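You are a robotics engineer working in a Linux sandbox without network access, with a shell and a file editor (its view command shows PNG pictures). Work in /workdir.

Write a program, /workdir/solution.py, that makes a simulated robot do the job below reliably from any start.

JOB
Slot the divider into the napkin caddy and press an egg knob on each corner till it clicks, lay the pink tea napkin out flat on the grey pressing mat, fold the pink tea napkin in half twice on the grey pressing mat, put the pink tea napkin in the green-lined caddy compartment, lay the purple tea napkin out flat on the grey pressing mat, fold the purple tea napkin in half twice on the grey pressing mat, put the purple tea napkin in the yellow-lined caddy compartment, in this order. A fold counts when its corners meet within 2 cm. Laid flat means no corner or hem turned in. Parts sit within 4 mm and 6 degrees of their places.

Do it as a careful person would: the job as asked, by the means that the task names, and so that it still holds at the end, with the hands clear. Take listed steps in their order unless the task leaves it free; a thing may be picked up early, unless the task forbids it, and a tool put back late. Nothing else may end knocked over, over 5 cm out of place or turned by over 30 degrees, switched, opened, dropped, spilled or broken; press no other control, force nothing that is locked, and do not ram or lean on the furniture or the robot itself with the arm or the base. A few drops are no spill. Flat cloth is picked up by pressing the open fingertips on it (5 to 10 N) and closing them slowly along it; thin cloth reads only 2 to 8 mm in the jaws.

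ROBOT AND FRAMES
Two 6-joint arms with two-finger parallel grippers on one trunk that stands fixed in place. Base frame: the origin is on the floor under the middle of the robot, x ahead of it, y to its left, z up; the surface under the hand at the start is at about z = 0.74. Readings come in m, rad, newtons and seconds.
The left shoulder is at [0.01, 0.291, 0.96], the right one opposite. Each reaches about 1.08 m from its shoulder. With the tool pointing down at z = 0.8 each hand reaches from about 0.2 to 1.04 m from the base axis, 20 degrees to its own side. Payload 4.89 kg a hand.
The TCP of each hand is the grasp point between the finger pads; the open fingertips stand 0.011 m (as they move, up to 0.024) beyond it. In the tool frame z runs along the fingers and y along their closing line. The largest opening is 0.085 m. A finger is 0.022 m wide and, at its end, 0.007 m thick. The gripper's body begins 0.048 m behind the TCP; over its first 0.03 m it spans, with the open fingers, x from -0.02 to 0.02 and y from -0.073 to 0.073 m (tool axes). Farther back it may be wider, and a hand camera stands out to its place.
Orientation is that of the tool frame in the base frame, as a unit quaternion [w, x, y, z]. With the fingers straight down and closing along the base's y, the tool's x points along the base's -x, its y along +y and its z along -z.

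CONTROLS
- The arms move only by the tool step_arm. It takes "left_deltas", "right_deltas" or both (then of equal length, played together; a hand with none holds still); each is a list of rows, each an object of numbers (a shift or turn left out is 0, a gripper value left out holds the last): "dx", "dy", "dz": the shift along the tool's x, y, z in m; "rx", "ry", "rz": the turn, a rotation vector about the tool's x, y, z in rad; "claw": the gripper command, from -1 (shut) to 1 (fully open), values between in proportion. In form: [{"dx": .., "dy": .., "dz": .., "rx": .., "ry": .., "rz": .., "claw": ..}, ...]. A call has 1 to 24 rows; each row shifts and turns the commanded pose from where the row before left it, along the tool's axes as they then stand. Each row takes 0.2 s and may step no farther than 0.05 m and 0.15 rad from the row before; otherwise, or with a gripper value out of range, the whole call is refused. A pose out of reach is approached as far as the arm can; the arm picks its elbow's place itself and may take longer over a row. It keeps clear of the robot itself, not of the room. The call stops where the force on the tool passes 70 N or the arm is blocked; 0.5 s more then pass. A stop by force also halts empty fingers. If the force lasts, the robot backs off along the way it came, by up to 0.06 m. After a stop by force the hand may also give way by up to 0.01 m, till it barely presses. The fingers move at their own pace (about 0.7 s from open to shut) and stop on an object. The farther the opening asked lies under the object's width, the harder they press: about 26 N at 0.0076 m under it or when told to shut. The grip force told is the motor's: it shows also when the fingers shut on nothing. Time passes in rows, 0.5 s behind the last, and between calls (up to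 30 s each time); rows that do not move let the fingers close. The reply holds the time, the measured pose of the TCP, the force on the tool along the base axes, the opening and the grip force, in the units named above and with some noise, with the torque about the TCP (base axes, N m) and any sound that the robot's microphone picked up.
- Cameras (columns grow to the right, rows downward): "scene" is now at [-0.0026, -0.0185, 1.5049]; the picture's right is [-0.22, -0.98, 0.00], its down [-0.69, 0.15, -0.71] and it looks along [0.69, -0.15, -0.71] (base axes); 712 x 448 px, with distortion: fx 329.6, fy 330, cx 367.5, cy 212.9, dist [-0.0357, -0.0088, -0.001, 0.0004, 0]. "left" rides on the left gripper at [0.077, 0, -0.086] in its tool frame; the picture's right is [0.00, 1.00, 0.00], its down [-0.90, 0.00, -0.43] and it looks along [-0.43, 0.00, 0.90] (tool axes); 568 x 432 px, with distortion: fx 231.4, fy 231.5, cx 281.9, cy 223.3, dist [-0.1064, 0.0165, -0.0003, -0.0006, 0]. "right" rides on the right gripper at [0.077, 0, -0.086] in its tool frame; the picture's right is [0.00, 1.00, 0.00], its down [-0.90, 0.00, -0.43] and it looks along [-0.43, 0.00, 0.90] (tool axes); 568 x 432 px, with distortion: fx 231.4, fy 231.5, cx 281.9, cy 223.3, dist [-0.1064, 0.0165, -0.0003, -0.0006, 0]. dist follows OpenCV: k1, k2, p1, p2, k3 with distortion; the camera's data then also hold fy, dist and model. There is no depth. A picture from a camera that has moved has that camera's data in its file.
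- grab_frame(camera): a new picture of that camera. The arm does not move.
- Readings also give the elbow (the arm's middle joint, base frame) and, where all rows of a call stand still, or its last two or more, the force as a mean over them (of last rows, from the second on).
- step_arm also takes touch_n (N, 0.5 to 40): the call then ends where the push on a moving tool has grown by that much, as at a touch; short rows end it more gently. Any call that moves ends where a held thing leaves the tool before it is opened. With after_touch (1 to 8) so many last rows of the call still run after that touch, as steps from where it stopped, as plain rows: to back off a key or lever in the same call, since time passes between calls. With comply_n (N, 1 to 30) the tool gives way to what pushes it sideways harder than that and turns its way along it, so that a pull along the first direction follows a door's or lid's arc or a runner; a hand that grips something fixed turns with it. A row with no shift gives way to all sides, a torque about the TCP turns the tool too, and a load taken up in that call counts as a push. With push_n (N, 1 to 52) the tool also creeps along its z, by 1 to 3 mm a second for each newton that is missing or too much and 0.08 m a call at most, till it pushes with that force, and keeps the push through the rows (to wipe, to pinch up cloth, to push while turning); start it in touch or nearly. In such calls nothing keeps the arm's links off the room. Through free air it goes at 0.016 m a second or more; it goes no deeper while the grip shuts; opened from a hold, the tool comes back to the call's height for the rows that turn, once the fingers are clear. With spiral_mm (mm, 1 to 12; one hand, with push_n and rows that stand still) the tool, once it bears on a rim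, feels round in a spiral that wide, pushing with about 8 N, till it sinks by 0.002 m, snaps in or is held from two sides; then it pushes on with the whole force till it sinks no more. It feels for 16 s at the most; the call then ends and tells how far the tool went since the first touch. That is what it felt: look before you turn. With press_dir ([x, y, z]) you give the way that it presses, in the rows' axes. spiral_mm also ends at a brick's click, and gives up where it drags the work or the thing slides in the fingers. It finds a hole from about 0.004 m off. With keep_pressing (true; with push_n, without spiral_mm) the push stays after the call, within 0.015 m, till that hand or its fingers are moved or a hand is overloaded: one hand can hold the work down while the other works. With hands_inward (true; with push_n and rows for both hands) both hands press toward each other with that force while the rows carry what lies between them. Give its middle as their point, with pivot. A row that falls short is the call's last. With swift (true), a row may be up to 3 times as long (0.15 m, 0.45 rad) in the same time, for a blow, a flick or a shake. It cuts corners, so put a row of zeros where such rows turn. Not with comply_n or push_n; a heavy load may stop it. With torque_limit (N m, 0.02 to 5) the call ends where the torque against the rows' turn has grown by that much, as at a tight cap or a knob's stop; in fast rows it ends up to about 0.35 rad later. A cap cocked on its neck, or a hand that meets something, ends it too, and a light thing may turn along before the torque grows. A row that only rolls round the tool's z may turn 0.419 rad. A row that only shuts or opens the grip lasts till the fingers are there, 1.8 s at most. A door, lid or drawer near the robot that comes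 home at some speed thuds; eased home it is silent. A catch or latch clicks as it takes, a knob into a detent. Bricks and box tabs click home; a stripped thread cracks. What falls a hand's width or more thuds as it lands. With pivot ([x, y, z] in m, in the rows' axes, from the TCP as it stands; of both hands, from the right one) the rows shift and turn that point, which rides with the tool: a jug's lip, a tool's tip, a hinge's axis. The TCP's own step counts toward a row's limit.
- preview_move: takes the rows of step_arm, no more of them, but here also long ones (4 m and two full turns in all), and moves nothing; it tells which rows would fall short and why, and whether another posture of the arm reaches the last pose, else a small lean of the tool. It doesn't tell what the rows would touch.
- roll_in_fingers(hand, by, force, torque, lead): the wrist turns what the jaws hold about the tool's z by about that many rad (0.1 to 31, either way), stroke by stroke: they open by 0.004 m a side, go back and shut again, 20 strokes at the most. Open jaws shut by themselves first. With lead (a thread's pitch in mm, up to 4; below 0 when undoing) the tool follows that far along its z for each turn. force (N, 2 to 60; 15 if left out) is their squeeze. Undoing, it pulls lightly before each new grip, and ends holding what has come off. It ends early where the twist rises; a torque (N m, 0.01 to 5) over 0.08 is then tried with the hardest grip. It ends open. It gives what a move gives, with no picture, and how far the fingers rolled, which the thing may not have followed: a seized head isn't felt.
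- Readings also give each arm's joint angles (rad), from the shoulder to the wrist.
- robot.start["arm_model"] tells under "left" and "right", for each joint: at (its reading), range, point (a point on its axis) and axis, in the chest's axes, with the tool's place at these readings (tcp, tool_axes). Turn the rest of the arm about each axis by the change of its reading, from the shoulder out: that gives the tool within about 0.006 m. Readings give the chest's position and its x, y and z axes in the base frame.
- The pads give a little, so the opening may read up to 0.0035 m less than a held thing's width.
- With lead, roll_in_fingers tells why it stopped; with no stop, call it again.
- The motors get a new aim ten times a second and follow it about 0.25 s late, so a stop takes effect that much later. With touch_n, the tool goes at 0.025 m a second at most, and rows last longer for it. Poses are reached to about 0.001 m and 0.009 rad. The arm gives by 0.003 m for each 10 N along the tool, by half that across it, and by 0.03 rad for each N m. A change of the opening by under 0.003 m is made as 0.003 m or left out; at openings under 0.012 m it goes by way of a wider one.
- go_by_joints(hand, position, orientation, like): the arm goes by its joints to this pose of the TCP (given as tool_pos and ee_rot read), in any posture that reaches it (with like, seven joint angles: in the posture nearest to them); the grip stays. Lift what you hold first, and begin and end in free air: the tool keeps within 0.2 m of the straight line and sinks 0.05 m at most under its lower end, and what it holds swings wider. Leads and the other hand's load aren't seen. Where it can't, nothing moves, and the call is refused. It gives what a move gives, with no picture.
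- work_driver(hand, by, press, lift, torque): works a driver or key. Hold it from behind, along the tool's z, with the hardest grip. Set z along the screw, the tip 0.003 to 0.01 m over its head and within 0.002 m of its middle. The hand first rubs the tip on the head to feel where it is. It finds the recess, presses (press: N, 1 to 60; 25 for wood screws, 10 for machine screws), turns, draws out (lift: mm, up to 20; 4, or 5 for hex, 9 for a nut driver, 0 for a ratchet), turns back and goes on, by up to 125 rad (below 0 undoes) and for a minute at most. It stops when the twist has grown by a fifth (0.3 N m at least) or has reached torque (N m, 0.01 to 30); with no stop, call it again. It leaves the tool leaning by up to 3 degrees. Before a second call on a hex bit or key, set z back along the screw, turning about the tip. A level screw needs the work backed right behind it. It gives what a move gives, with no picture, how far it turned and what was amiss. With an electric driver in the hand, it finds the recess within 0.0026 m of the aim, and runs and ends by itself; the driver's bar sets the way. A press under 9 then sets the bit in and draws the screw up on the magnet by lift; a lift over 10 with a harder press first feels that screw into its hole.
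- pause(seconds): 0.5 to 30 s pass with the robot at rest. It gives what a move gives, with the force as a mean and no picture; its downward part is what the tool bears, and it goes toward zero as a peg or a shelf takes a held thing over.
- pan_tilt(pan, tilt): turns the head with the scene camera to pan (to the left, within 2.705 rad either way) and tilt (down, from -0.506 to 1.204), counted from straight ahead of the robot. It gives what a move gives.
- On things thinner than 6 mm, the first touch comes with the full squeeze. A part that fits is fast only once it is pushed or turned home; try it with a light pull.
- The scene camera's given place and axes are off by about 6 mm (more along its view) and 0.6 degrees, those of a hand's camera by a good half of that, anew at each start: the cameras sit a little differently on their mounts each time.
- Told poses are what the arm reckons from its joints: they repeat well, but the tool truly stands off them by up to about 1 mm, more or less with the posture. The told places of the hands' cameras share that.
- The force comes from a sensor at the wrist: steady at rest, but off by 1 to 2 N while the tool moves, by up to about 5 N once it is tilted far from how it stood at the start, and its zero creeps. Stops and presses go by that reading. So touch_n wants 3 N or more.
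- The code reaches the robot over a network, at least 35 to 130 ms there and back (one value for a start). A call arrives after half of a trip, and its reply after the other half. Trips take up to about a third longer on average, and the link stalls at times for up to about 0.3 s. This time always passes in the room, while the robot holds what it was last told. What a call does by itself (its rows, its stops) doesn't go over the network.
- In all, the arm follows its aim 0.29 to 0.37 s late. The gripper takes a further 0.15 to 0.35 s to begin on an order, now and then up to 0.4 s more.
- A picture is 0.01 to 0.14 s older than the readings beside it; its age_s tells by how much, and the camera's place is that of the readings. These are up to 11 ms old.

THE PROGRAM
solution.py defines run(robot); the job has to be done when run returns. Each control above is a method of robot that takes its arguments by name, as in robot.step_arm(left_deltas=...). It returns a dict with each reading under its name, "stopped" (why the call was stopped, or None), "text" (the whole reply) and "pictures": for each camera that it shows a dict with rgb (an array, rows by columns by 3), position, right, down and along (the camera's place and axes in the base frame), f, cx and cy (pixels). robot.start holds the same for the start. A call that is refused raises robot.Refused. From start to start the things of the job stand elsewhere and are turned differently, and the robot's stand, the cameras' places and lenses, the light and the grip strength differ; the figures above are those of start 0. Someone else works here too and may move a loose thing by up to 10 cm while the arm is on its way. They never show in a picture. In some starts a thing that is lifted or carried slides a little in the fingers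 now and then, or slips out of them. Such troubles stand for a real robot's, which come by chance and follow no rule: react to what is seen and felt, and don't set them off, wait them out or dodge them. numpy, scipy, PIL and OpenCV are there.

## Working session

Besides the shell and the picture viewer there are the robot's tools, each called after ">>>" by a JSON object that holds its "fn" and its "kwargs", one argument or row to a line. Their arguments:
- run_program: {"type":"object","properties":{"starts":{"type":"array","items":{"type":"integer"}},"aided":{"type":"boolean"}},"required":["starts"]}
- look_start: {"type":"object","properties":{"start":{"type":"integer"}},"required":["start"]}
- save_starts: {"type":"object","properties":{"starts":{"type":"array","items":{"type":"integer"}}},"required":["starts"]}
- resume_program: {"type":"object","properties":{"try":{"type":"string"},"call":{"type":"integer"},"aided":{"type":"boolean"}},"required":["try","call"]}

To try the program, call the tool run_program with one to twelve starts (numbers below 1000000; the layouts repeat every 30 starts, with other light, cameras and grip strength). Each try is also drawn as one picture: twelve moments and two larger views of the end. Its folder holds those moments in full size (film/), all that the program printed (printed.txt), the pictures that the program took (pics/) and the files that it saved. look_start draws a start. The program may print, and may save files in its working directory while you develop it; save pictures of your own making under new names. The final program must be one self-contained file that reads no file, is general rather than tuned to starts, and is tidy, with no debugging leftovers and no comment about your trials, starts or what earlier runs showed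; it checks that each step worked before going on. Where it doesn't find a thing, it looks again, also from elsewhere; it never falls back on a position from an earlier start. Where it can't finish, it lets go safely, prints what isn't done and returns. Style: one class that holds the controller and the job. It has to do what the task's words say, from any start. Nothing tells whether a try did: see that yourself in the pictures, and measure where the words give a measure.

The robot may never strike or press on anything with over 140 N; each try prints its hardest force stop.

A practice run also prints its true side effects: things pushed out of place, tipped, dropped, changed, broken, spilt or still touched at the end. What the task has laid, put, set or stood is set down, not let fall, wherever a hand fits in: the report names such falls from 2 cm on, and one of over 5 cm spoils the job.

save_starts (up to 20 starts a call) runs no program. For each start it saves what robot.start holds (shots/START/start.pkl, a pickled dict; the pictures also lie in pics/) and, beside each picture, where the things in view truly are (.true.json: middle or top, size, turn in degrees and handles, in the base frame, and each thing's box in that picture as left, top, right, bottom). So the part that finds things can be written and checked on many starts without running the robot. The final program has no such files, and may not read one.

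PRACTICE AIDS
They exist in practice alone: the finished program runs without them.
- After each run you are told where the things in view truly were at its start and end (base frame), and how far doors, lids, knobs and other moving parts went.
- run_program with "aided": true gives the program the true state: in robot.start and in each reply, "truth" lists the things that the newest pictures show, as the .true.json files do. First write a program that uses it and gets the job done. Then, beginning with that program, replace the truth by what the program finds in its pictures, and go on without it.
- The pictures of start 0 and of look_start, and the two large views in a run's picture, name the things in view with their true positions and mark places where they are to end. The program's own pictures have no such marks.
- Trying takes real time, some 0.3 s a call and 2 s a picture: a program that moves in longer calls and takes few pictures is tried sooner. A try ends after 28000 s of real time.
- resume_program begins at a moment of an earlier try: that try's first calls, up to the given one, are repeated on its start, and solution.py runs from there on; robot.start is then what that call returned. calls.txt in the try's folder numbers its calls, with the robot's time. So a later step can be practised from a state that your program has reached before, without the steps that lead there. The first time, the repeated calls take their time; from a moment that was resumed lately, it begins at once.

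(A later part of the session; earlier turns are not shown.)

```bash
cd /workdir && cat src/30_survey.py src/40_assembly.py
```

```text
    # -------------------------------------------------------------- survey

    def mat_edges(self):
        return self.rectangle(np.zeros(2), (MAT_HALF, MAT_HALF), TABLE_Z, MAT_Z, (1, 0, -1))

    def caddy_edges(self):
        edges = self.rectangle(np.zeros(2), CADDY_HALF, TABLE_Z, RIM_Z, (1, 0, -1))
        for sign in (1, -1):
            lining = self.rectangle(np.array([sign * COMPARTMENT, 0]), (0.09, 0.09), RIM_Z, LINING_Z, (0, -1, 1))
            for start, end, normal, outer, inner, weights in lining:
                on_floor = normal[0] == -sign
                edges.append((start, end, normal, inner if on_floor else outer, inner, weights))
        return edges

    def table_view(self, picture, z=MAT_Z, cell=0.003):
        return self.overhead(picture, (0.75, -0.1), 0.95, z, cell)

    def spot_mat(self, picture):
        """The mat's rough frame: a grey square with wood around it."""
        view = self.table_view(picture, cell=0.004)
        wood = self.coloured(view, "wood")
        grey = cv2.morphologyEx(self.coloured(view, "grey").astype(np.uint8), cv2.MORPH_CLOSE, np.ones((3, 3), np.uint8))
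        for patch in self.blobs(view, grey, 0.05, 0.035):
            centre, half, yaw = self.box(view["xy"][patch])
            frame = np.array([*centre, self.wrap(yaw, np.pi / 2)])
            square = self.placed(frame, MAT_HALF * SQUARE)
            around = self.inside(view, square, 0.04) & ~self.inside(view, square, 0.01)
            if np.abs(half - MAT_HALF).max() < 0.035 and wood[around].mean() > 0.3:
                return frame
        return None

    def spot_table(self, picture):
        """The corners of the wooden top on which the mat lies."""
        view = self.overhead(picture, self.mat, 0.7, TABLE_Z, 0.002)
        mat = self.inside(view, self.placed(self.mat, MAT_HALF * SQUARE), 0.01)
        top = max(self.blobs(view, self.coloured(view, "wood") | mat, 0.1, 0.02), key=lambda patch: patch[mat].sum())
        xs, ys = (np.ma.masked_where(~top, view["xy"][..., axis]) for axis in (0, 1))
        xs = xs[mat.any(axis=1)]
        near, far, right, left = (np.percentile(ends.compressed(), share) for ends, share in (
            (xs.min(axis=1), 40), (xs.max(axis=1), 30), (ys.min(axis=0), 20), (ys.max(axis=0), 80)))
        return np.array([[far, left], [far, right], [near, right], [near, left]])

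    def on_mat(self, point, margin=0.0):
        return np.abs(self.placed(self.mat * [0, 0, -1], point[:2] - self.mat[:2])).max() < MAT_HALF + margin

    def balance(self, picture):
        """Take the camera's colour cast from the mat."""
        view = self.overhead(picture, self.mat, MAT_HALF - 0.02, MAT_Z, 0.005)
        if view["seen"].mean() > 0.3:
            self.grey[picture["name"]] += np.median(view["chroma"][view["seen"]], axis=0)

    def calibrate(self, pictures):
        """Place the mat and correct the cameras' mounts by its edges."""
        self.mat, _ = self.fit(pictures, self.mat, self.mat_edges(), (0.03,))
        self.mat, marks = self.fit(pictures, self.mat, self.mat_edges(), (0.018, 0.008), tuple(self.mount))
        for picture in {picture["name"]: picture for picture in pictures}.values():
            self.balance(picture)
        return marks > 40 * len(pictures)

    def survey(self):
        self.park()
        pan, tilt = self.reading["head pan, tilt"]
        for turn in (0.0, 0.3, -0.3):
            if turn:
                self.reading = self.robot.pan_tilt(pan=pan + turn, tilt=tilt)
            pictures = [self.shoot("scene")]
            self.mat = self.spot_mat(pictures[0])
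            if self.mat is None:
                continue
            self.table = self.spot_table(pictures[0])
            for hand in HANDS:
                for swing, height in ((1.5, 0.38), (0.0, 0.30), (-1.5, 0.38)):
                    yaw = self.outward(hand, self.mat) - SIDE[hand] * swing
                    pictures.append(self.look(hand, self.mat, height, yaw))
                self.park([hand])
            if self.calibrate(pictures):
                self.table = self.spot_table(pictures[0])
                return
        raise self.Stuck("the pressing mat was not found")

    def spot_caddy(self, picture):
        """The caddy's rough frame, with x toward the green lining."""
        view = self.table_view(picture, LINING_Z + 0.01, 0.004)
        on_table = self.inside(view, self.table)
        linings = [self.blobs(view, self.coloured(view, colour) & on_table, 0.006, 0.015)
                   for colour in ("green", "yellow")]
        if not all(linings):
            return None
        green, yellow = (view["xy"][found[0]].mean(axis=0) for found in linings)
        return np.array([*(green + yellow) / 2, self.bearing(green - yellow)])

    def views_of_table(self):
        """Pictures that cover the table between them, taken one by one as they are asked for."""
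        self.park()
        yield self.shoot("scene")
        for hand, aside in (("right", 0.0), ("right", -0.36), ("left", 0.34)):
            self.park([other for other in HANDS if other != hand])
            for ahead in (0.0, 0.22):
                target = self.mat[:2] + [ahead, aside]
                yield self.look(hand, target, 0.38, self.outward(hand, target))

    def locate_caddy(self):
        """Measure the caddy's frame from above, wherever it is now; returns the picture."""
        def guesses():
            if self.caddy is not None:
                yield self.caddy
            yield from map(self.spot_caddy, self.views_of_table())

        for guess in guesses():
            for _ in range(0 if guess is None else 2):
                self.park(["left"])
                picture = self.look("right", guess, 0.30, self.wrap(guess[2], np.pi) + np.pi / 2)
                rough = self.spot_caddy(picture)
                if rough is None:
                    break
                frame, marks = self.fit([picture], rough, self.caddy_edges(), (0.025, 0.01, 0.005))
                if marks > 130 and np.linalg.norm(frame[:2] - guess[:2]) < 0.04:
                    self.caddy = frame
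                    return picture
                guess = rough
        raise self.Stuck("the caddy was not found")

    # ------------------------------------------------------------- divider

    def spot_divider(self, picture, near):
        """Rough frame and half width of the brown board nearest to a place in a picture, or None."""
        view = self.table_view(picture, DIVIDER_Z, 0.002)
        brown = self.coloured(view, "brown") & self.inside(view, self.table, -0.015)
        boxes = [self.box(view["xy"][patch]) for patch in self.blobs(view, brown, 0.001, 0.005)]
        boards = [(np.array([*centre, bearing]), half[1]) for centre, half, bearing in boxes
                  if 0.6 < half[0] / DIVIDER_HALF < 1.3 and half[1] < 0.04]
        return min(boards, key=lambda board: np.linalg.norm(board[0][:2] - near[:2]), default=None)

    def centred(self, picture, frame, z):
        """The divider's frame, slid along its length to where a picture shows both its ends."""
        along, aside = np.meshgrid(np.arange(-280, 281) * 0.0005, (-0.002, 0.0, 0.002))
        rgb, _ = self.sample(picture, self.placed(frame, np.stack([along, aside, np.full_like(along, z)], axis=-1)))
        tone = cv2.GaussianBlur(np.log(rgb.mean(axis=0) + 4), (1, 0), 0, sigmaY=2.0)
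        jumps = np.linalg.norm(np.gradient(tone, axis=0), axis=1)
        likely = 1 / (1 + (along[0] / 0.008) ** 2)
        ends = [(jumps[first] * jumps[first + span] * likely[first + span // 2], first + span // 2)
                for span in range(378, 396, 2) for first in range(len(jumps) - span)]
        return np.append(self.placed(frame, [along[0, max(ends)[1]], 0.0]), frame[2])

    def locate_divider(self):
        """The standing divider's frame, from above."""
        edges = self.rectangle(np.zeros(2), (DIVIDER_HALF, DIVIDER_THICK / 2), DIVIDER_Z, DIVIDER_Z, (-1, 1, 0))[1::2]
        for picture in self.views_of_table():
            found = self.spot_divider(picture, self.mat)
            for _ in range(0 if found is None else 3):
                guess = found[0]
                self.park(["left"])
                picture = self.look("right", guess, 0.24, self.wrap(guess[2] + np.pi / 2, np.pi))
                found = self.spot_divider(picture, guess)
                if found is None:
                    break
                if np.linalg.norm(found[0][:2] - guess[:2]) < 0.015:
                    if found[1] > 0.018:
                        raise self.Stuck("the divider lies on its side")
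                    frame, marks = self.fit([picture], self.centred(picture, found[0], DIVIDER_Z), edges, (0.012, 0.008))
                    return self.centred(picture, frame if marks > 40 else found[0], DIVIDER_Z)
        raise self.Stuck("the divider was not found")

    def feel_top(self, frame):
        """The height of the divider's arch, by a touch with the shut fingertips."""
        over = self.posed(frame, DIVIDER_TOP + 0.04 + TIP, self.wrap(frame[2] + np.pi / 2, np.pi))
        self.travel({"right": over}, jaws=0.0, clearance=0.86)
        self.move({"right": [self.shifted("right", -0.07)]}, touch_n=4.0)
        top = self.height("right") - TIP
        self.move({"right": [over]})
        return top

    def divider_in_slots(self, picture):
        view = self.overhead(picture, self.caddy, 0.11, DIVIDER_Z + SLOT_RISE, 0.001)
        strip = self.placed(self.caddy, [[0.01, 0.09], [-0.01, 0.09], [-0.01, -0.09], [0.01, -0.09]])
        return self.coloured(view, "brown")[self.inside(view, strip)].mean() > 0.15

    def slot_divider(self):
        seat, home = DIVIDER_TOP + SLOT_RISE, False
        for _ in range(6):
            picture = self.locate_caddy()
            if self.divider_in_slots(picture):
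                divider = self.centred(picture, self.caddy + [0, 0, np.pi / 2], DIVIDER_Z + SLOT_RISE)
                top = seat if home else self.feel_top(divider)
                log('in slots', divider - self.caddy, top - seat)
                if abs(top - seat) < 0.003 and np.linalg.norm(divider[:2] - self.caddy[:2]) < 0.003:
                    return
            else:
                divider = self.locate_divider()
                top = DIVIDER_TOP if self.on_mat(divider) else self.feel_top(divider)
            log('divider', divider, top, 'caddy', self.caddy)
            home = top > DIVIDER_Z and self.carry_divider(divider, top)
        raise self.Stuck("the divider does not sit in its slots")

    def carry_divider(self, divider, top):
        """Take the divider by its arch and push it into the slots; True if it went all the way down."""
        seat = DIVIDER_TOP + SLOT_RISE
        yaw = self.wrap(divider[2] - np.pi / 2, np.pi) + np.pi / 2
        grasp = self.posed(divider, top, yaw)
        self.travel({"right": self.raised(grasp, 0.04)}, jaws=0.032, clearance=0.86)
        self.arrive("right", grasp)
        self.set_jaws(["right"], 0.0)
        over = self.posed(self.caddy, seat + 0.028, yaw + self.wrap(self.caddy[2] + np.pi / 2 - yaw, np.pi))
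        home = False
        for aside in (0.0, 0.002, -0.002):
            over[:2] = self.caddy[:2] + aside * self.heading(self.caddy[2])
            held = abs(self.opening("right") - DIVIDER_THICK) < 0.004
            if home or not held or not self.travel({"right": over}, clearance=seat + 0.038):
                break
            self.arrive("right", over)
            self.move({"right": [self.shifted("right", -0.034)]}, touch_n=5.0)
            self.press_down("right", 8.0, rest=4)
            if self.height("right") > seat + 0.015:
                self.press_down("right", 12.0, spiral_mm=4)
            if self.height("right") > seat + 0.003:
                twists = np.outer([1, 2, 1, 0, -1, -2, -1, 0], [0, 0, 0, 0.02, 0, 0])
                self.move({"right": self.pose["right"] + twists}, push_n=12.0)
            self.press_down("right", 15.0)
            home = self.height("right") < seat + 0.002
            self.resync("right")
        self.let_go("right", 0.032)
        return home

    def let_go(self, hand, width, lift=0.05):
        """Ease off any push, open and rise."""
        self.resync(hand)
        self.set_jaws([hand], width)
        self.move({hand: [self.within_reach(hand, self.shifted(hand, lift))]}, rest=1)

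    # ---------------------------------------------------------------- eggs

    def pegs(self):
        return self.placed(self.caddy, [[a * PEG[0], b * PEG[1]] for a in (1, -1) for b in (1, -1)])

    def spot_eggs(self, picture, z=EGG_Z):
        """Rough places of all egg knobs in a picture."""
        view = self.table_view(picture, z, 0.002)
        blueness = (view["rgb"] @ [-1, 0, 1]).astype(np.float32)
        standout = cv2.morphologyEx(blueness, cv2.MORPH_TOPHAT, np.ones((21, 21), np.uint8))
        blue = self.coloured(view, "blue") & (standout > 25) & self.inside(view, self.table, -0.005)
        return [view["xy"][patch].mean(axis=0) for patch in self.blobs(view, blue, 1.5e-4, 0.006)
                if patch.sum() * view["cell"] ** 2 < 2e-3 and np.median(view["chroma"][patch][:, 0]) < -0.04]

    def egg_outline(self, picture, near, z):
        outline = self.round_outline(picture, np.asarray(near[:2]), z, (0.006, 0.024), (-1, 0, 1))
        return outline if outline and 0.010 < outline[1][1] < 0.0145 else None

    def near_peg(self, picture, egg):
        """Whether an egg seen at that place on the table's level would be on a peg at a peg's level."""
        raised = self.on_plane(picture, self.project(picture, np.append(egg, EGG_Z)), EGG_Z + EGG_RISE)
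        return np.linalg.norm(self.pegs() - raised, axis=1).min() < 0.008

    def locate_egg(self):
        """A loose egg's outline from straight above: the one farthest from the robot."""
        def pictures():
            yield self.look("right", self.mat, 0.32, self.outward("right", self.mat))
            yield from self.views_of_table()

        for picture in pictures():
            eggs = [egg for egg in self.spot_eggs(picture) if not self.near_peg(picture, egg)]
            for egg in sorted(eggs, key=lambda egg: egg[0]):
                for _ in range(2):
                    self.park(["left"])
                    close = self.look("right", egg, 0.17, self.outward("right", egg))
                    seen = [other for other in self.spot_eggs(close) if not self.near_peg(close, other)]
                    nearest = min(seen, key=lambda other: np.linalg.norm(other - egg), default=None)
                    outline = None if nearest is None else self.egg_outline(close, nearest, EGG_Z)
                    if outline is None:
                        break
                    if np.linalg.norm(outline[0] - egg) < 0.015:
                        return outline
                    egg = outline[0]
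        raise self.Stuck("no loose egg knob was found")

    def egg_pose(self, centre, z, yaw, lean):
        """The hand's pose with an egg's middle at that place."""
        return self.posed(centre - EGG_HOLD * np.tan(lean) * self.heading(yaw), z + EGG_HOLD, yaw, lean)

    def peg_attitude(self, *places):
        """Yaw (from outward) and the least lean with which the hand can work at all these places."""
        for swing, lean in [(0.0, lean) for lean in (0.0, 0.1, -0.1, 0.2, -0.2, 0.3, -0.3, 0.4)] + \
                           [(2.88, -lean) for lean in np.arange(0.4, 0.95, 0.05)]:
            if all(self.reachable("right", self.egg_pose(place, z, self.outward("right", place) + swing, lean))
                   for place in places for z in (EGG_Z, EGG_Z + EGG_RISE + 0.015)):
                return swing, lean
        raise self.Stuck("a corner of the caddy is out of reach")

    def held_egg(self, picture):
        """How many rows the held egg's middle is off its place in a picture of the right hand."""
        position, rotation = picture["tool"]
        column, row = np.round(self.project(picture, position + rotation.apply([0, 0, EGG_HOLD]))).astype(int)
        warmth = self.chroma(picture, cv2.GaussianBlur(picture["rgb"], (0, 0), 1.2))[..., 1]
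        slope = np.gradient(warmth[row - 48:row + 42, column - 5:column + 6].mean(axis=1))
        return (slope[:45].argmin() + 45 + slope[45:].argmax()) / 2 - 49

    def sight_peg(self, index, swing):
        """Measure a peg's place from above; with the picture."""
        for _ in range(3):
            peg = self.pegs()[index]
            picture = self.look("right", peg, 0.18, self.outward("right", peg) + swing)
            outline = self.round_outline(picture, peg, PEG_Z, (0.001, 0.007), (1, -0.5, -0.8))
            if outline and np.linalg.norm(outline[0] - peg) < 0.004 and 0.002 < outline[1][1] < 0.0045:
                return outline[0], picture
            self.locate_caddy()
        return self.pegs()[index], picture

    def holds_egg(self):
        return 0.018 < self.opening("right") < 0.034

    def fit_egg(self, index):
        """Fetch an egg and press it on a peg; True if it clicked."""
        centre, half, bearing = self.locate_egg()
        swing, lean = self.peg_attitude(centre, self.pegs()[index])
        grasp = self.egg_pose(centre, EGG_Z, self.outward("right", centre) + swing, lean)
        self.travel({"right": self.raised(grasp, 0.04)}, jaws=0.046, clearance=0.84)
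        self.arrive("right", grasp)
        grip = self.measured("right")[1].inv().apply(np.append(centre, EGG_Z) - self.measured("right")[0]) * [1, 0, 1]
        self.set_jaws(["right"], 0.0)
        if not self.holds_egg():
            self.let_go("right", 0.046)
            return False
        peg, picture = self.sight_peg(index, swing)
        log('egg', centre, half, 'grip', grip, 'carried', self.held_egg(picture), 'peg', peg, peg - self.pegs()[index], swing, lean)
        if self.holds_egg() and abs(self.held_egg(picture)) > 5.0:
            self.travel({"right": self.raised(grasp, 0.02)}, clearance=0.84)
            self.move({"right": [self.shifted("right", -0.022)]}, touch_n=3.0)
            self.let_go("right", 0.046)
            return False
        pose = self.posed(peg, EGG_Z + EGG_RISE + 0.012, self.outward("right", peg) + swing, lean)
        pose[:3] -= self.rotation(*pose[3:]).apply(grip)
        if not (self.holds_egg() and self.travel({"right": pose}, clearance=0.84)):
            return False
        self.arrive("right", pose)
        self.heard.clear()
        self.move({"right": [self.shifted("right", -0.016)]}, touch_n=4.0)
        self.press_down("right", 7.0)
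        on_top = self.height("right") > pose[2] - 0.008
        self.press_down("right", 28.0, **({"spiral_mm": 4} if on_top else {}))
        self.let_go("right", 0.046, 0.04)
        for _ in range(2):
            if "snap" not in self.heard and self.egg_on_peg(peg):
                self.thumb(peg, pose[3], lean)
        return "snap" in self.heard

    def press_down(self, hand, force, rest=2, **options):
        down = self.aim[hand][1].inv().apply([0, 0, -1.0])
        self.move({hand: [self.pose[hand]]}, rest=rest, push_n=force, press_dir=down.tolist(), **options)

    def egg_on_peg(self, peg):
        outline = self.egg_outline(self.shoot("right"), peg, EGG_Z + EGG_RISE)
        return outline is not None and np.linalg.norm(outline[0] - peg) < 0.006

    def thumb(self, peg, yaw, lean):
        """Press a seated egg home from above with the shut fingertips."""
        touch = np.array([-0.009 * np.sign(lean) * (abs(lean) > 0.05), 0, TIP])
        top = np.append(peg, EGG_Z + EGG_RISE + 0.016 + 0.02) - self.rotation(yaw, lean).apply(touch)
        self.set_jaws(["right"], 0.0)
        self.arrive("right", [*top, yaw, lean, 0.0])
        self.move({"right": [self.shifted("right", -0.026)]}, touch_n=4.0)
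        self.press_down("right", 32.0, rest=6)
        self.move({"right": [self.within_reach("right", self.shifted("right", 0.05))]}, rest=1)
        self.set_jaws(["right"], 0.046)

    def fit_eggs(self):
        for index in range(4):
            for _ in range(5):
                if self.fit_egg(index):
                    break
                self.locate_caddy()
            else:
                raise self.Stuck("an egg knob did not click on")
```

```bash
cd /workdir && cat src/50_cloth.py src/60_flatten.py
```

```text
    # ------------------------------------------------------- seeing napkins

    @staticmethod
    def dyed(view, colour, glare=True):
        """Where a map shows a napkin's colour, which pales where the picture is overexposed."""
        (tint, warmth), light = np.moveaxis(view["chroma"], -1, 0), view["rgb"].max(axis=-1)
        cloth = (tint > np.where(glare & (light > 240), -0.08, 0.19)) & (light > 45) & view["seen"]
        return cloth & ((tint - warmth > 0.33) == (colour == "purple"))

    def napkin_patch(self, view, colour):
        """The part of a map that a napkin covers, or None."""
        sure = self.dyed(view, colour, glare=False) & self.inside(view, self.table, -0.025)
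        patches = self.blobs(view, self.dyed(view, colour) & self.inside(view, self.table, -0.005), 0.002, 0.003)
        return max(patches, key=lambda patch: sure[patch].sum(), default=None)

    def napkin_outline(self, picture, colour):
        """A napkin's outline in a picture, anticlockwise, and whether all of it is in view; or None."""
        view = self.table_view(picture, cell=0.004)
        sure = self.dyed(view, colour, glare=False) & self.inside(view, self.table, -0.01)
        patches = self.blobs(view, sure, 0.003, 0.012)
        if not patches:
            return None
        view = self.overhead(picture, view["xy"][patches[0]].mean(axis=0), 0.33, MAT_Z, 0.001)
        patch = self.napkin_patch(view, colour)
        if patch is None:
            return None
        patch = patch.astype(np.uint8)
        contour = cv2.findContours(patch, cv2.RETR_EXTERNAL, cv2.CHAIN_APPROX_NONE)[0][0][::-1, 0]
        whole = view["seen"][cv2.dilate(patch, np.ones((7, 7), np.uint8)) > 0].all()
        return view["xy"][contour[:, 1], contour[:, 0]], whole

    def see_napkin(self, colour, near):
        """A napkin's whole outline from above."""
        def guesses():
            yield near
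            for picture in self.views_of_table():
                found = self.napkin_outline(picture, colour)
                yield found and self.box(found[0])[0]

        for guess in guesses():
            for height in () if guess is None else (0.42, 0.5, 0.58):
                hand = "left" if guess[1] > -0.05 else "right"
                self.park([other for other in HANDS if other != hand])
                found = self.napkin_outline(self.look(hand, guess, height, self.outward(hand, guess)), colour)
                if found is None:
                    break
                if found[1]:
                    return found[0]
                guess = self.box(found[0])[0]
        raise self.Stuck(f"the {colour} napkin was not found")

    def vertices(self, outline):
        """Indices of the outline's points at which its convex hull bends."""
        kept = list(np.sort(cv2.convexHull(outline.astype(np.float32), returnPoints=False)[:, 0]))
        while len(kept) > 3:
            points = outline[kept]
            before, chords = np.roll(points, 1, axis=0), np.roll(points, -1, axis=0) - np.roll(points, 1, axis=0)
            bulges = [abs((point - start) @ self.across(self.unit(chord)))
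                      for point, start, chord in zip(points, before, chords)]
            if min(bulges) > 0.007:
                break
            del kept[int(np.argmin(bulges))]
        return kept

    def inner_angle(self, outline, index):
        """The outline's angle at a point, between its courses a little way off on either side."""
        near, far = (np.take(outline, index + np.array([steps, -steps]), axis=0, mode="wrap") for steps in (10, 45))
        ahead, back = far - near
        return (self.bearing(back) - self.bearing(ahead)) % (2 * np.pi)

    def brim(self, outline, point, normal):
        """The point, moved along a normal to the outline's outermost place across a finger's width."""
        offsets = outline - point
        near = offsets[(np.abs(offsets @ self.across(normal)) < 0.011) & (np.abs(offsets @ normal) < 0.025)]
        return point + normal * (np.percentile(near @ normal, 80) if len(near) else 0.0)

    # ----------------------------------------------------- handling napkins

    def tipped(self, place, z, yaw, lean=0.0, roll=0.0):
        """The pose with the shut fingertips at a place."""
        pose = self.posed(place, z, yaw, lean, roll)
        pose[:3] -= self.rotation(yaw, lean, roll).apply([0, 0, TIP])
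        return pose

    def reaching(self, hand, place, z, yaw, lean=0.0, roll=0.0):
        """The same, tipped outward as far as reach needs."""
        way = self.heading(self.outward(hand, place) - yaw)
        for tilt in np.arange(0.0, 0.9, 0.04):
            pose = self.tipped(place, z, yaw, *([lean, roll] + tilt * way))
            if self.reachable(hand, pose):
                return pose
        return self.within_reach(hand, self.tipped(place, z, yaw, lean, roll))

    def fingertips(self, pose):
        return pose[:3] + self.rotation(*pose[3:]).apply([0, 0, TIP])

    def floor(self, place):
        return MAT_Z if self.on_mat(place) else TABLE_Z

    def near_edge(self):
        return self.table[:, 0].min()

    def holding(self, hand):
        return self.opening(hand) > 0.001

    def stroke_poses(self, grips, stroke, width, rise=0.0):
        """The hands' poses at one opening of a stroke; a grip is (point, normal, yaw, lean)."""
        drawn_back = TIP - OPEN_TIP + FINGER_LINK * (np.cos(np.arcsin(JAW / 2 / FINGER_LINK - FINGER_INSET))
                                                     - np.cos(np.arcsin(width / 2 / FINGER_LINK - FINGER_INSET)))
        slope = stroke.step / (max(width, 0.016) + FINGER_THICK)
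        rise += abs(slope) * (width + FINGER_THICK) / 2 - drawn_back
        poses = {}
        for hand, (point, normal, yaw, lean) in grips.items():
            place = point if stroke.anchor is None else point + (stroke.anchor + width / 2) * normal
            roll = -slope * np.sign(self.across(self.heading(yaw)) @ normal)
            poses[hand] = self.tipped(place, self.floor(point) + FINGER_HALF * abs(np.sin(lean)) + rise, yaw, lean, roll)
        return poses

    def can_take(self, poses):
        return self.apart(poses) and all(map(self.reachable, poses, poses.values()))

    def can_stroke(self, grips, stroke):
        return all(self.can_take(self.stroke_poses(grips, stroke, width, rise))
                   for width, rise in ((stroke.first, 0.04), (stroke.last, -0.005)))

    def lone_grip(self, point, normal, stroke):
        """A grip for one hand that can make a stroke there, as upright as may be; or None."""
        for lean in (0.0, 0.15, 0.3):
            for hand in HANDS if point[1] > -0.05 else HANDS[::-1]:
                plane = self.outward(hand, point)
                yaw = plane + self.wrap(self.bearing(normal) + np.pi / 2 - plane, np.pi)
                grips = {hand: (point, normal, yaw, lean)}
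                if point[0] > self.near_edge() + 0.02 and self.can_stroke(grips, stroke):
                    return grips
        return None

    def pair_grips(self, points, normal, stroke, track=None, choices=LEANS):
        """Grips for the left and the right hand at two points, with the cameras outboard where the wrists allow
        it, and leaning as room and reach need, there and on the track from their middle; None if there are none."""
        along = self.wrap(self.bearing(points[1] - points[0]) + np.pi / 2)
        holds = {}
        for hand, point in zip(HANDS, points):
            yaw = along - SIDE[hand] * np.pi / 2
            inboard = abs(yaw - self.outward(hand, point)) > 2.85
            holds[hand] = (point, yaw + inboard * SIDE[hand] * np.pi, 1 - 2 * inboard)
        for leans in choices:
            grips = {hand: (point, normal, yaw, sign * lean)
                     for (hand, (point, yaw, sign)), lean in zip(holds.items(), leans)}
            middle, hold = self.hold(grips, stroke)
            if self.can_stroke(grips, stroke) and (track is None or self.can_carry(hold, track(middle))):
                return grips
        return None

    def reach_poses(self, poses, jaws=None, **options):
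        return self.move({hand: [pose] for hand, pose in poses.items()}, jaws, **options)

    def bear_down(self, grips, stroke):
        """Bring the fingertips down where a stroke begins, till they press; False if they did not get there."""
        self.park([hand for hand in HANDS if hand not in grips])
        if not self.travel(self.stroke_poses(grips, stroke, stroke.first, 0.07), stroke.first, 0.84):
            return False
        self.reach_poses(self.stroke_poses(grips, stroke, stroke.first, 0.002), step=0.018)
        return self.reach_poses({hand: self.pose[hand] for hand in grips}, rest=2, push_n=stroke.force)

    def rise(self, hands, height):
        """Lift the hands out of a push."""
        self.reach_poses({hand: self.shifted(hand, height) for hand in hands}, step=0.012, rest=1)
        for hand in hands:
            self.resync(hand)

    def work_jaws(self, grips, stroke):
        """Press the fingertips on the cloth and slowly open or shut them along it; True if that went through."""
        done = self.bear_down(grips, stroke)
        if done:
            log('PRESS', tuple(stroke), {hand: (self.reading[hand + "_moment"], self.reading[hand + "_ft_force"]) for hand in grips})
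            last = max(stroke.last, LEAST_OPENING)
            widths = [*np.linspace(stroke.first, last, int(abs(last - stroke.first) / 0.004) + 1), stroke.last]
            stages = [self.stroke_poses(grips, stroke, width) for width in widths]
            paths = {}
            for hand in grips:
                path = self.pose[hand] + [poses[hand] - stages[0][hand] for poses in stages]
                paths[hand] = np.stack([(path[:-1] + path[1:]) / 2, path[1:]], axis=1).reshape(-1, 6)
            done = self.move(paths, np.repeat(widths[1:], 2), rest=0 if stroke.last else 3, **stroke_options(stroke))
            if not stroke.last and any(self.reading[hand + "_gripper_force"] < 2 for hand in grips):
                self.set_jaws(grips, 0.0)
            log('STROKED', {hand: (self.reading[hand + "_moment"], self.reading[hand + "_ft_force"], self.opening(hand)) for hand in grips})
        self.rise(grips, 0.018)
        return done

    def take(self, grips, stroke):
        """Pick up cloth; True if every hand got some, else they let go again."""
        caught = self.work_jaws(grips, stroke) and all(map(self.holding, grips))
        log('BITE', caught, tuple(stroke), {hand: self.opening(hand) for hand in grips})
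        if not caught:
            self.release(grips)
        return caught

    def hold(self, grips, stroke):
        """The middle between the shut fingertips, and each hand's offset from it and attitude."""
        poses = self.stroke_poses(grips, stroke._replace(step=0.0), 0.0)
        middle = np.mean([self.fingertips(pose)[:2] for pose in poses.values()], axis=0)
        return middle, {hand: (self.fingertips(pose)[:2] - middle, pose[3:]) for hand, pose in poses.items()}

    def held_poses(self, hold, x, y, rise, turn, *tilt):
        """The hands' poses with the hold's middle at a place over the mat, turned, and tipped toward x and y."""
        poses = {}
        for hand, (offset, (yaw, *slant)) in hold.items():
            slant = slant + self.placed(np.array([0, 0, -yaw - turn]), tilt or (0.0, 0.0))
            poses[hand] = self.reaching(hand, self.placed(np.array([x, y, turn]), offset), MAT_Z + rise, yaw + turn, *slant)
        return poses

    def can_carry(self, hold, track):
        stages = np.array([[poses[hand] for hand in hold] for poses in (self.held_poses(hold, *point) for point in track)])
        stages = np.concatenate(np.linspace(stages[:-1], stages[1:], 4))
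        return all(self.apart(dict(zip(hold, poses))) for poses in stages)

    def carry(self, hold, track, step=0.045):
        """Take a hold through waypoints for as long as a hand has cloth; True if every hand still has."""
        stages = [self.held_poses(hold, *point) for point in track]
        while stages and any(map(self.holding, hold)):
            if self.move({hand: [poses[hand] for poses in stages] for hand in hold}, step=step, rest=1):
                break
            gaps = [sum(np.linalg.norm(poses[hand][:3] - self.pose[hand][:3]) for hand in hold) for poses in stages]
            self.reach_poses(stages[int(np.argmin(gaps))], step=step)
            stages = stages[int(np.argmin(gaps)) + 1:]
        return all(map(self.holding, hold))

    def drag_track(self, middle, turn, length, x, y, tilt=0.0):
        """Waypoints that lift cloth of some length till it hangs free, let it down in front of the table and
        draw it over the table's edge, which irons out what trails, to a place on the mat."""
        front, rise = self.near_edge() - (0.05 if length < NAPKIN else 0.07), min(0.3 * length, 0.075)
        halfway = 0.6 * middle + 0.4 * np.array([front, y])
        return [(*middle, 0.04, 0.0), (*halfway, length + 0.03, turn / 2), (front, y, length + 0.02, turn),
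                (front, y, rise, turn), (x - 0.12, y, rise, turn), (x - 0.02, y, 0.025, turn, -tilt, 0.0),
                (x, y, 0.009, turn, -tilt, 0.0)]

    def drag(self, grips, stroke, track):
        """Take the napkin and lay it down along a track; True if no hand missed or lost it."""
        if not self.take(grips, stroke):
            return False
        middle, hold = self.hold(grips, stroke)
        track = track(middle)
        lifted(self, hold, track, stroke)
        kept = self.carry(hold, track[:4]) and self.carry(hold, track[4:], 0.035)
        if not kept:
            self.carry(hold, self.drag_track(middle, track[-1][3], NAPKIN, self.mat[0] + 0.15, track[-1][1])[4:])
        let_down(self, hold, stroke)
        return kept

    def release(self, hands, width=0.015):
        """Open a little and draw the fingers off the cloth along their length."""
        self.set_jaws(hands, width)
        back = {hand: self.pose[hand] - np.append(self.aim[hand][1].apply([0, 0, 0.04]), [0, 0, 0]) for hand in hands}
        self.reach_poses({hand: self.within_reach(hand, pose) for hand, pose in back.items()}, step=0.02)

    # ----------------------------------------------------------- flattening

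    @staticmethod
    def spread(outline):
        """The outline's area as a share of the whole napkin's."""
        return cv2.contourArea(outline.astype(np.float32)) / NAPKIN ** 2

    def quadrangle(self, outline):
        """The four points, anticlockwise, at which the outline's sides would meet."""
        centre, half, bearing = self.box(outline)
        boxed = self.placed(np.array([*centre, bearing]), half * SQUARE[::-1])
        corners = []
        for index, corner in enumerate(boxed):
            lines = []
            for neighbour, other in (boxed[[index - 1, index - 3]], boxed[[index - 3, index - 1]]):
                along, inward = ((outline - corner) @ self.unit(point - corner) for point in (neighbour, other))
                side = outline[(along > 0.035) & (along < 0.11) & (inward < 0.05)]
                if len(side) < 20:
                    return boxed
                line = cv2.fitLine(side.astype(np.float32), cv2.DIST_L1, 0, 1e-4, 1e-3)[:, 0]
                lines.append(np.append(self.across(line[:2]), self.across(line[:2]) @ line[2:]))
            corners.append(np.linalg.lstsq(np.array(lines)[:, :2], np.array(lines)[:, 2], rcond=None)[0])
        return np.array(corners)

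    def flaws(self, outline):
        """Where the brim of a spread napkin falls short of its square, as (depth, point, normal), the worst first."""
        corners, flaws, worst = self.quadrangle(outline), [], []
        ways = [self.unit(corners[k + 1] - corners[k] + corners[k - 2] - corners[k - 1]) for k in (0, 1)]
        for axes in (np.array(ways), np.array(ways[::-1])):
            along, aside = np.linalg.solve(axes.T, outline.T)
            stations = np.linspace(*np.percentile(aside, [12, 88]) + [0.014, -0.014], 24)
            threads = [along[np.abs(aside - station) < 0.003] for station in stations]
            ends = np.array([(-thread.min(), thread.max()) for thread in threads])
            short = np.percentile(ends, 75, axis=0) - ends + 0.003 * np.array([-1, 1]) * axes[0, 0]
            for station, end, index in zip(stations, ends, short.argmax(axis=1)):
                sign = 2 * index - 1
                flaws.append((NAPKIN - end.sum(), [sign * end[index], station] @ axes, sign * axes[0]))
        for corner in corners:
            diagonal = self.unit(corner - corners.mean(axis=0))
            depth = np.min((corner - outline) @ diagonal)
            (worst if depth > 0.012 else flaws).append((depth, corner - depth * diagonal, diagonal))
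        for flaw in sorted(flaws, key=lambda flaw: -flaw[0]):
            if flaw[0] > 0.007 and all(np.linalg.norm(flaw[1] - other[1]) > 0.045 for other in worst):
                worst.append(flaw)
        return sorted(worst, key=lambda flaw: -flaw[0])

    def comb(self, depth, point, normal):
        """Pin the cloth with one finger and wipe outward with the other, which turns a hem or corner out."""
        depth = min(depth, 0.028)
        stroke = Stroke(LEAST_OPENING, 2 * depth + 0.028, -depth - 0.026, *COMB)
        grips = self.lone_grip(point, normal, stroke)
        return grips is not None and self.work_jaws(grips, stroke)

    def hem_runs(self, outline):
        """Fairly straight stretches of the outline as (worth, start, end, whole). A whole hem is long and has
        square corners; else those at a square corner or at the tail, which hung lowest, are the best."""
        kept, runs = self.vertices(outline), []
        for skip in (1, 2, 3):
            for ends in zip(kept, np.roll(kept, -skip)):
                start, end = outline[list(ends)]
                length, normal = np.linalg.norm(end - start), -self.across(self.unit(end - start))
                if not 0.085 < length < 0.32:
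                    continue
                offsets = (np.roll(outline, -ends[0], axis=0)[:(ends[1] - ends[0]) % len(outline)] - start) @ normal
                hollow, bulge = -np.percentile(offsets, 20), offsets.max()
                squares = sum(abs(self.inner_angle(outline, index) - np.pi / 2) < 0.4 for index in ends)
                at_tail = min(start[0], end[0]) < outline[:, 0].min() + 0.025
                crooked = 2 * max(hollow, 0) + bulge
                likely = squares == 2 or (squares and self.spread(outline) > 0.4)
                if likely and length > 0.24 and hollow < 0.014 and bulge < 0.01 + 0.011 * squares:
                    runs.append((0.3 + length + 0.05 * squares - crooked - 0.04 * (normal[0] > 0.7), start, end, True))
                elif bulge < 0.012 and (normal[0] < -0.4 or at_tail):
                    worth = min(length, 0.17) + 0.05 * at_tail - 0.08 * normal[0] + 0.03 * squares - crooked
                    runs.append((worth, start, end, False))
        return runs

    def hem_plans(self, outline):
        """Two-handed ways to lay the napkin anew, the most promising first, as (grips, stroke, track)."""
        plans = []
        for worth, start, end, whole in self.hem_runs(outline):
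            along = self.unit(end - start)
            normal, inset = -self.across(along), np.clip((np.linalg.norm(end - start) - 0.09) / 3, 0.013, LAY_INSET)
            first, second = (self.brim(outline, point, normal) for point in (start + inset * along, end - inset * along))
            for points, facing, cost in (((second, first), 0.0, 0.0), ((first, second), np.pi, 0.04 * whole)):
                turn = self.wrap(facing - self.bearing(normal))
                length, ahead = (NAPKIN - 0.02, 0.105) if whole else (0.39, 0.14)
                track = partial(self.drag_track, turn=turn, length=length, x=self.mat[0] + ahead, y=self.mat[1])
                if abs(turn) < 1.85 and min(first[0], second[0]) > self.near_edge() + 0.02:
                    plans.append((worth - cost - 0.01 * max(turn, 0), points, normal, track))
        for _, points, normal, track in sorted(plans, key=lambda plan: -plan[0]):
            grips = self.pair_grips(points, normal, HEM_PLOUGH, track)
            if grips:
                yield grips, HEM_PLOUGH, track

    def tip_plans(self, outline, laid):
        """One-handed ways, beside the outline's tips: the tail first if it was laid, else the farthest out."""
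        def worth(index):
            stands_out = np.linalg.norm(outline[index] - outline.mean(axis=0))
            return -outline[index, 0] if laid else stands_out - 0.03 * self.inner_angle(outline, index)

        for index in sorted(self.vertices(outline), key=worth, reverse=True):
            for way in (1, -1):
                behind, point, ahead = np.take(outline, index + 35 * way + np.array([-15, 0, 15]), axis=0, mode="wrap")
                normal = -self.across(self.unit(ahead - behind))
                grips = self.lone_grip(self.brim(outline, point, normal), normal, HEAP_PLOUGH)
                for hand in grips or ():
                    y = self.mat[1] + np.clip(SIDE[hand] * 0.1 - self.mat[1], -0.06, 0.06)
                    yield grips, HEAP_PLOUGH, partial(self.drag_track, turn=0.0, length=0.39, x=self.mat[0] + 0.19, y=y)

    def flatten(self, colour, near=None):
        """Lay the napkin out again and again, each time by the best hem that shows, and comb out what stays
        turned in; returns its flat outline."""
        laid, missed, spreads, combed = near is not None, [], [], 0
        for _ in range(24):
            outline = self.see_napkin(colour, near)
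            near, spread = outline.mean(axis=0), self.spread(outline)
            if spread > 0.88 and all(map(self.on_mat, outline[::20])):
                flaws = self.flaws(outline)
                show_flaws(self, colour, outline, flaws, combed)
                if not flaws or combed and flaws[0][0] < 0.01 and spread > 0.96:
                    return outline
                if combed < 3 and flaws[0][0] < 0.045:
                    for flaw in flaws[:4]:
                        self.comb(*flaw)
                    combed += 1
                    continue
            self.park()
            stalled = len(spreads) > 2 and max(*spreads[-2:], spread) < min(spreads[-3] + 0.05, 0.8)
            for plan in chain(self.hem_plans(outline) if laid and not stalled else (), self.tip_plans(outline, laid)):
                place = np.mean([grip[0] for grip in plan[0].values()], axis=0)
                if sum(np.linalg.norm(place - other) < 0.025 for other in missed) < 2:
                    break
            else:
                break
            draw(self, colour, outline, plan[0])
            if self.drag(*plan):
                near, laid, missed, combed = self.mat[:2], True, [], 0
                spreads = [] if stalled else spreads + [spread]
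            else:
                missed.append(place)
        raise self.Stuck(f"the {colour} napkin does not lie flat")
```

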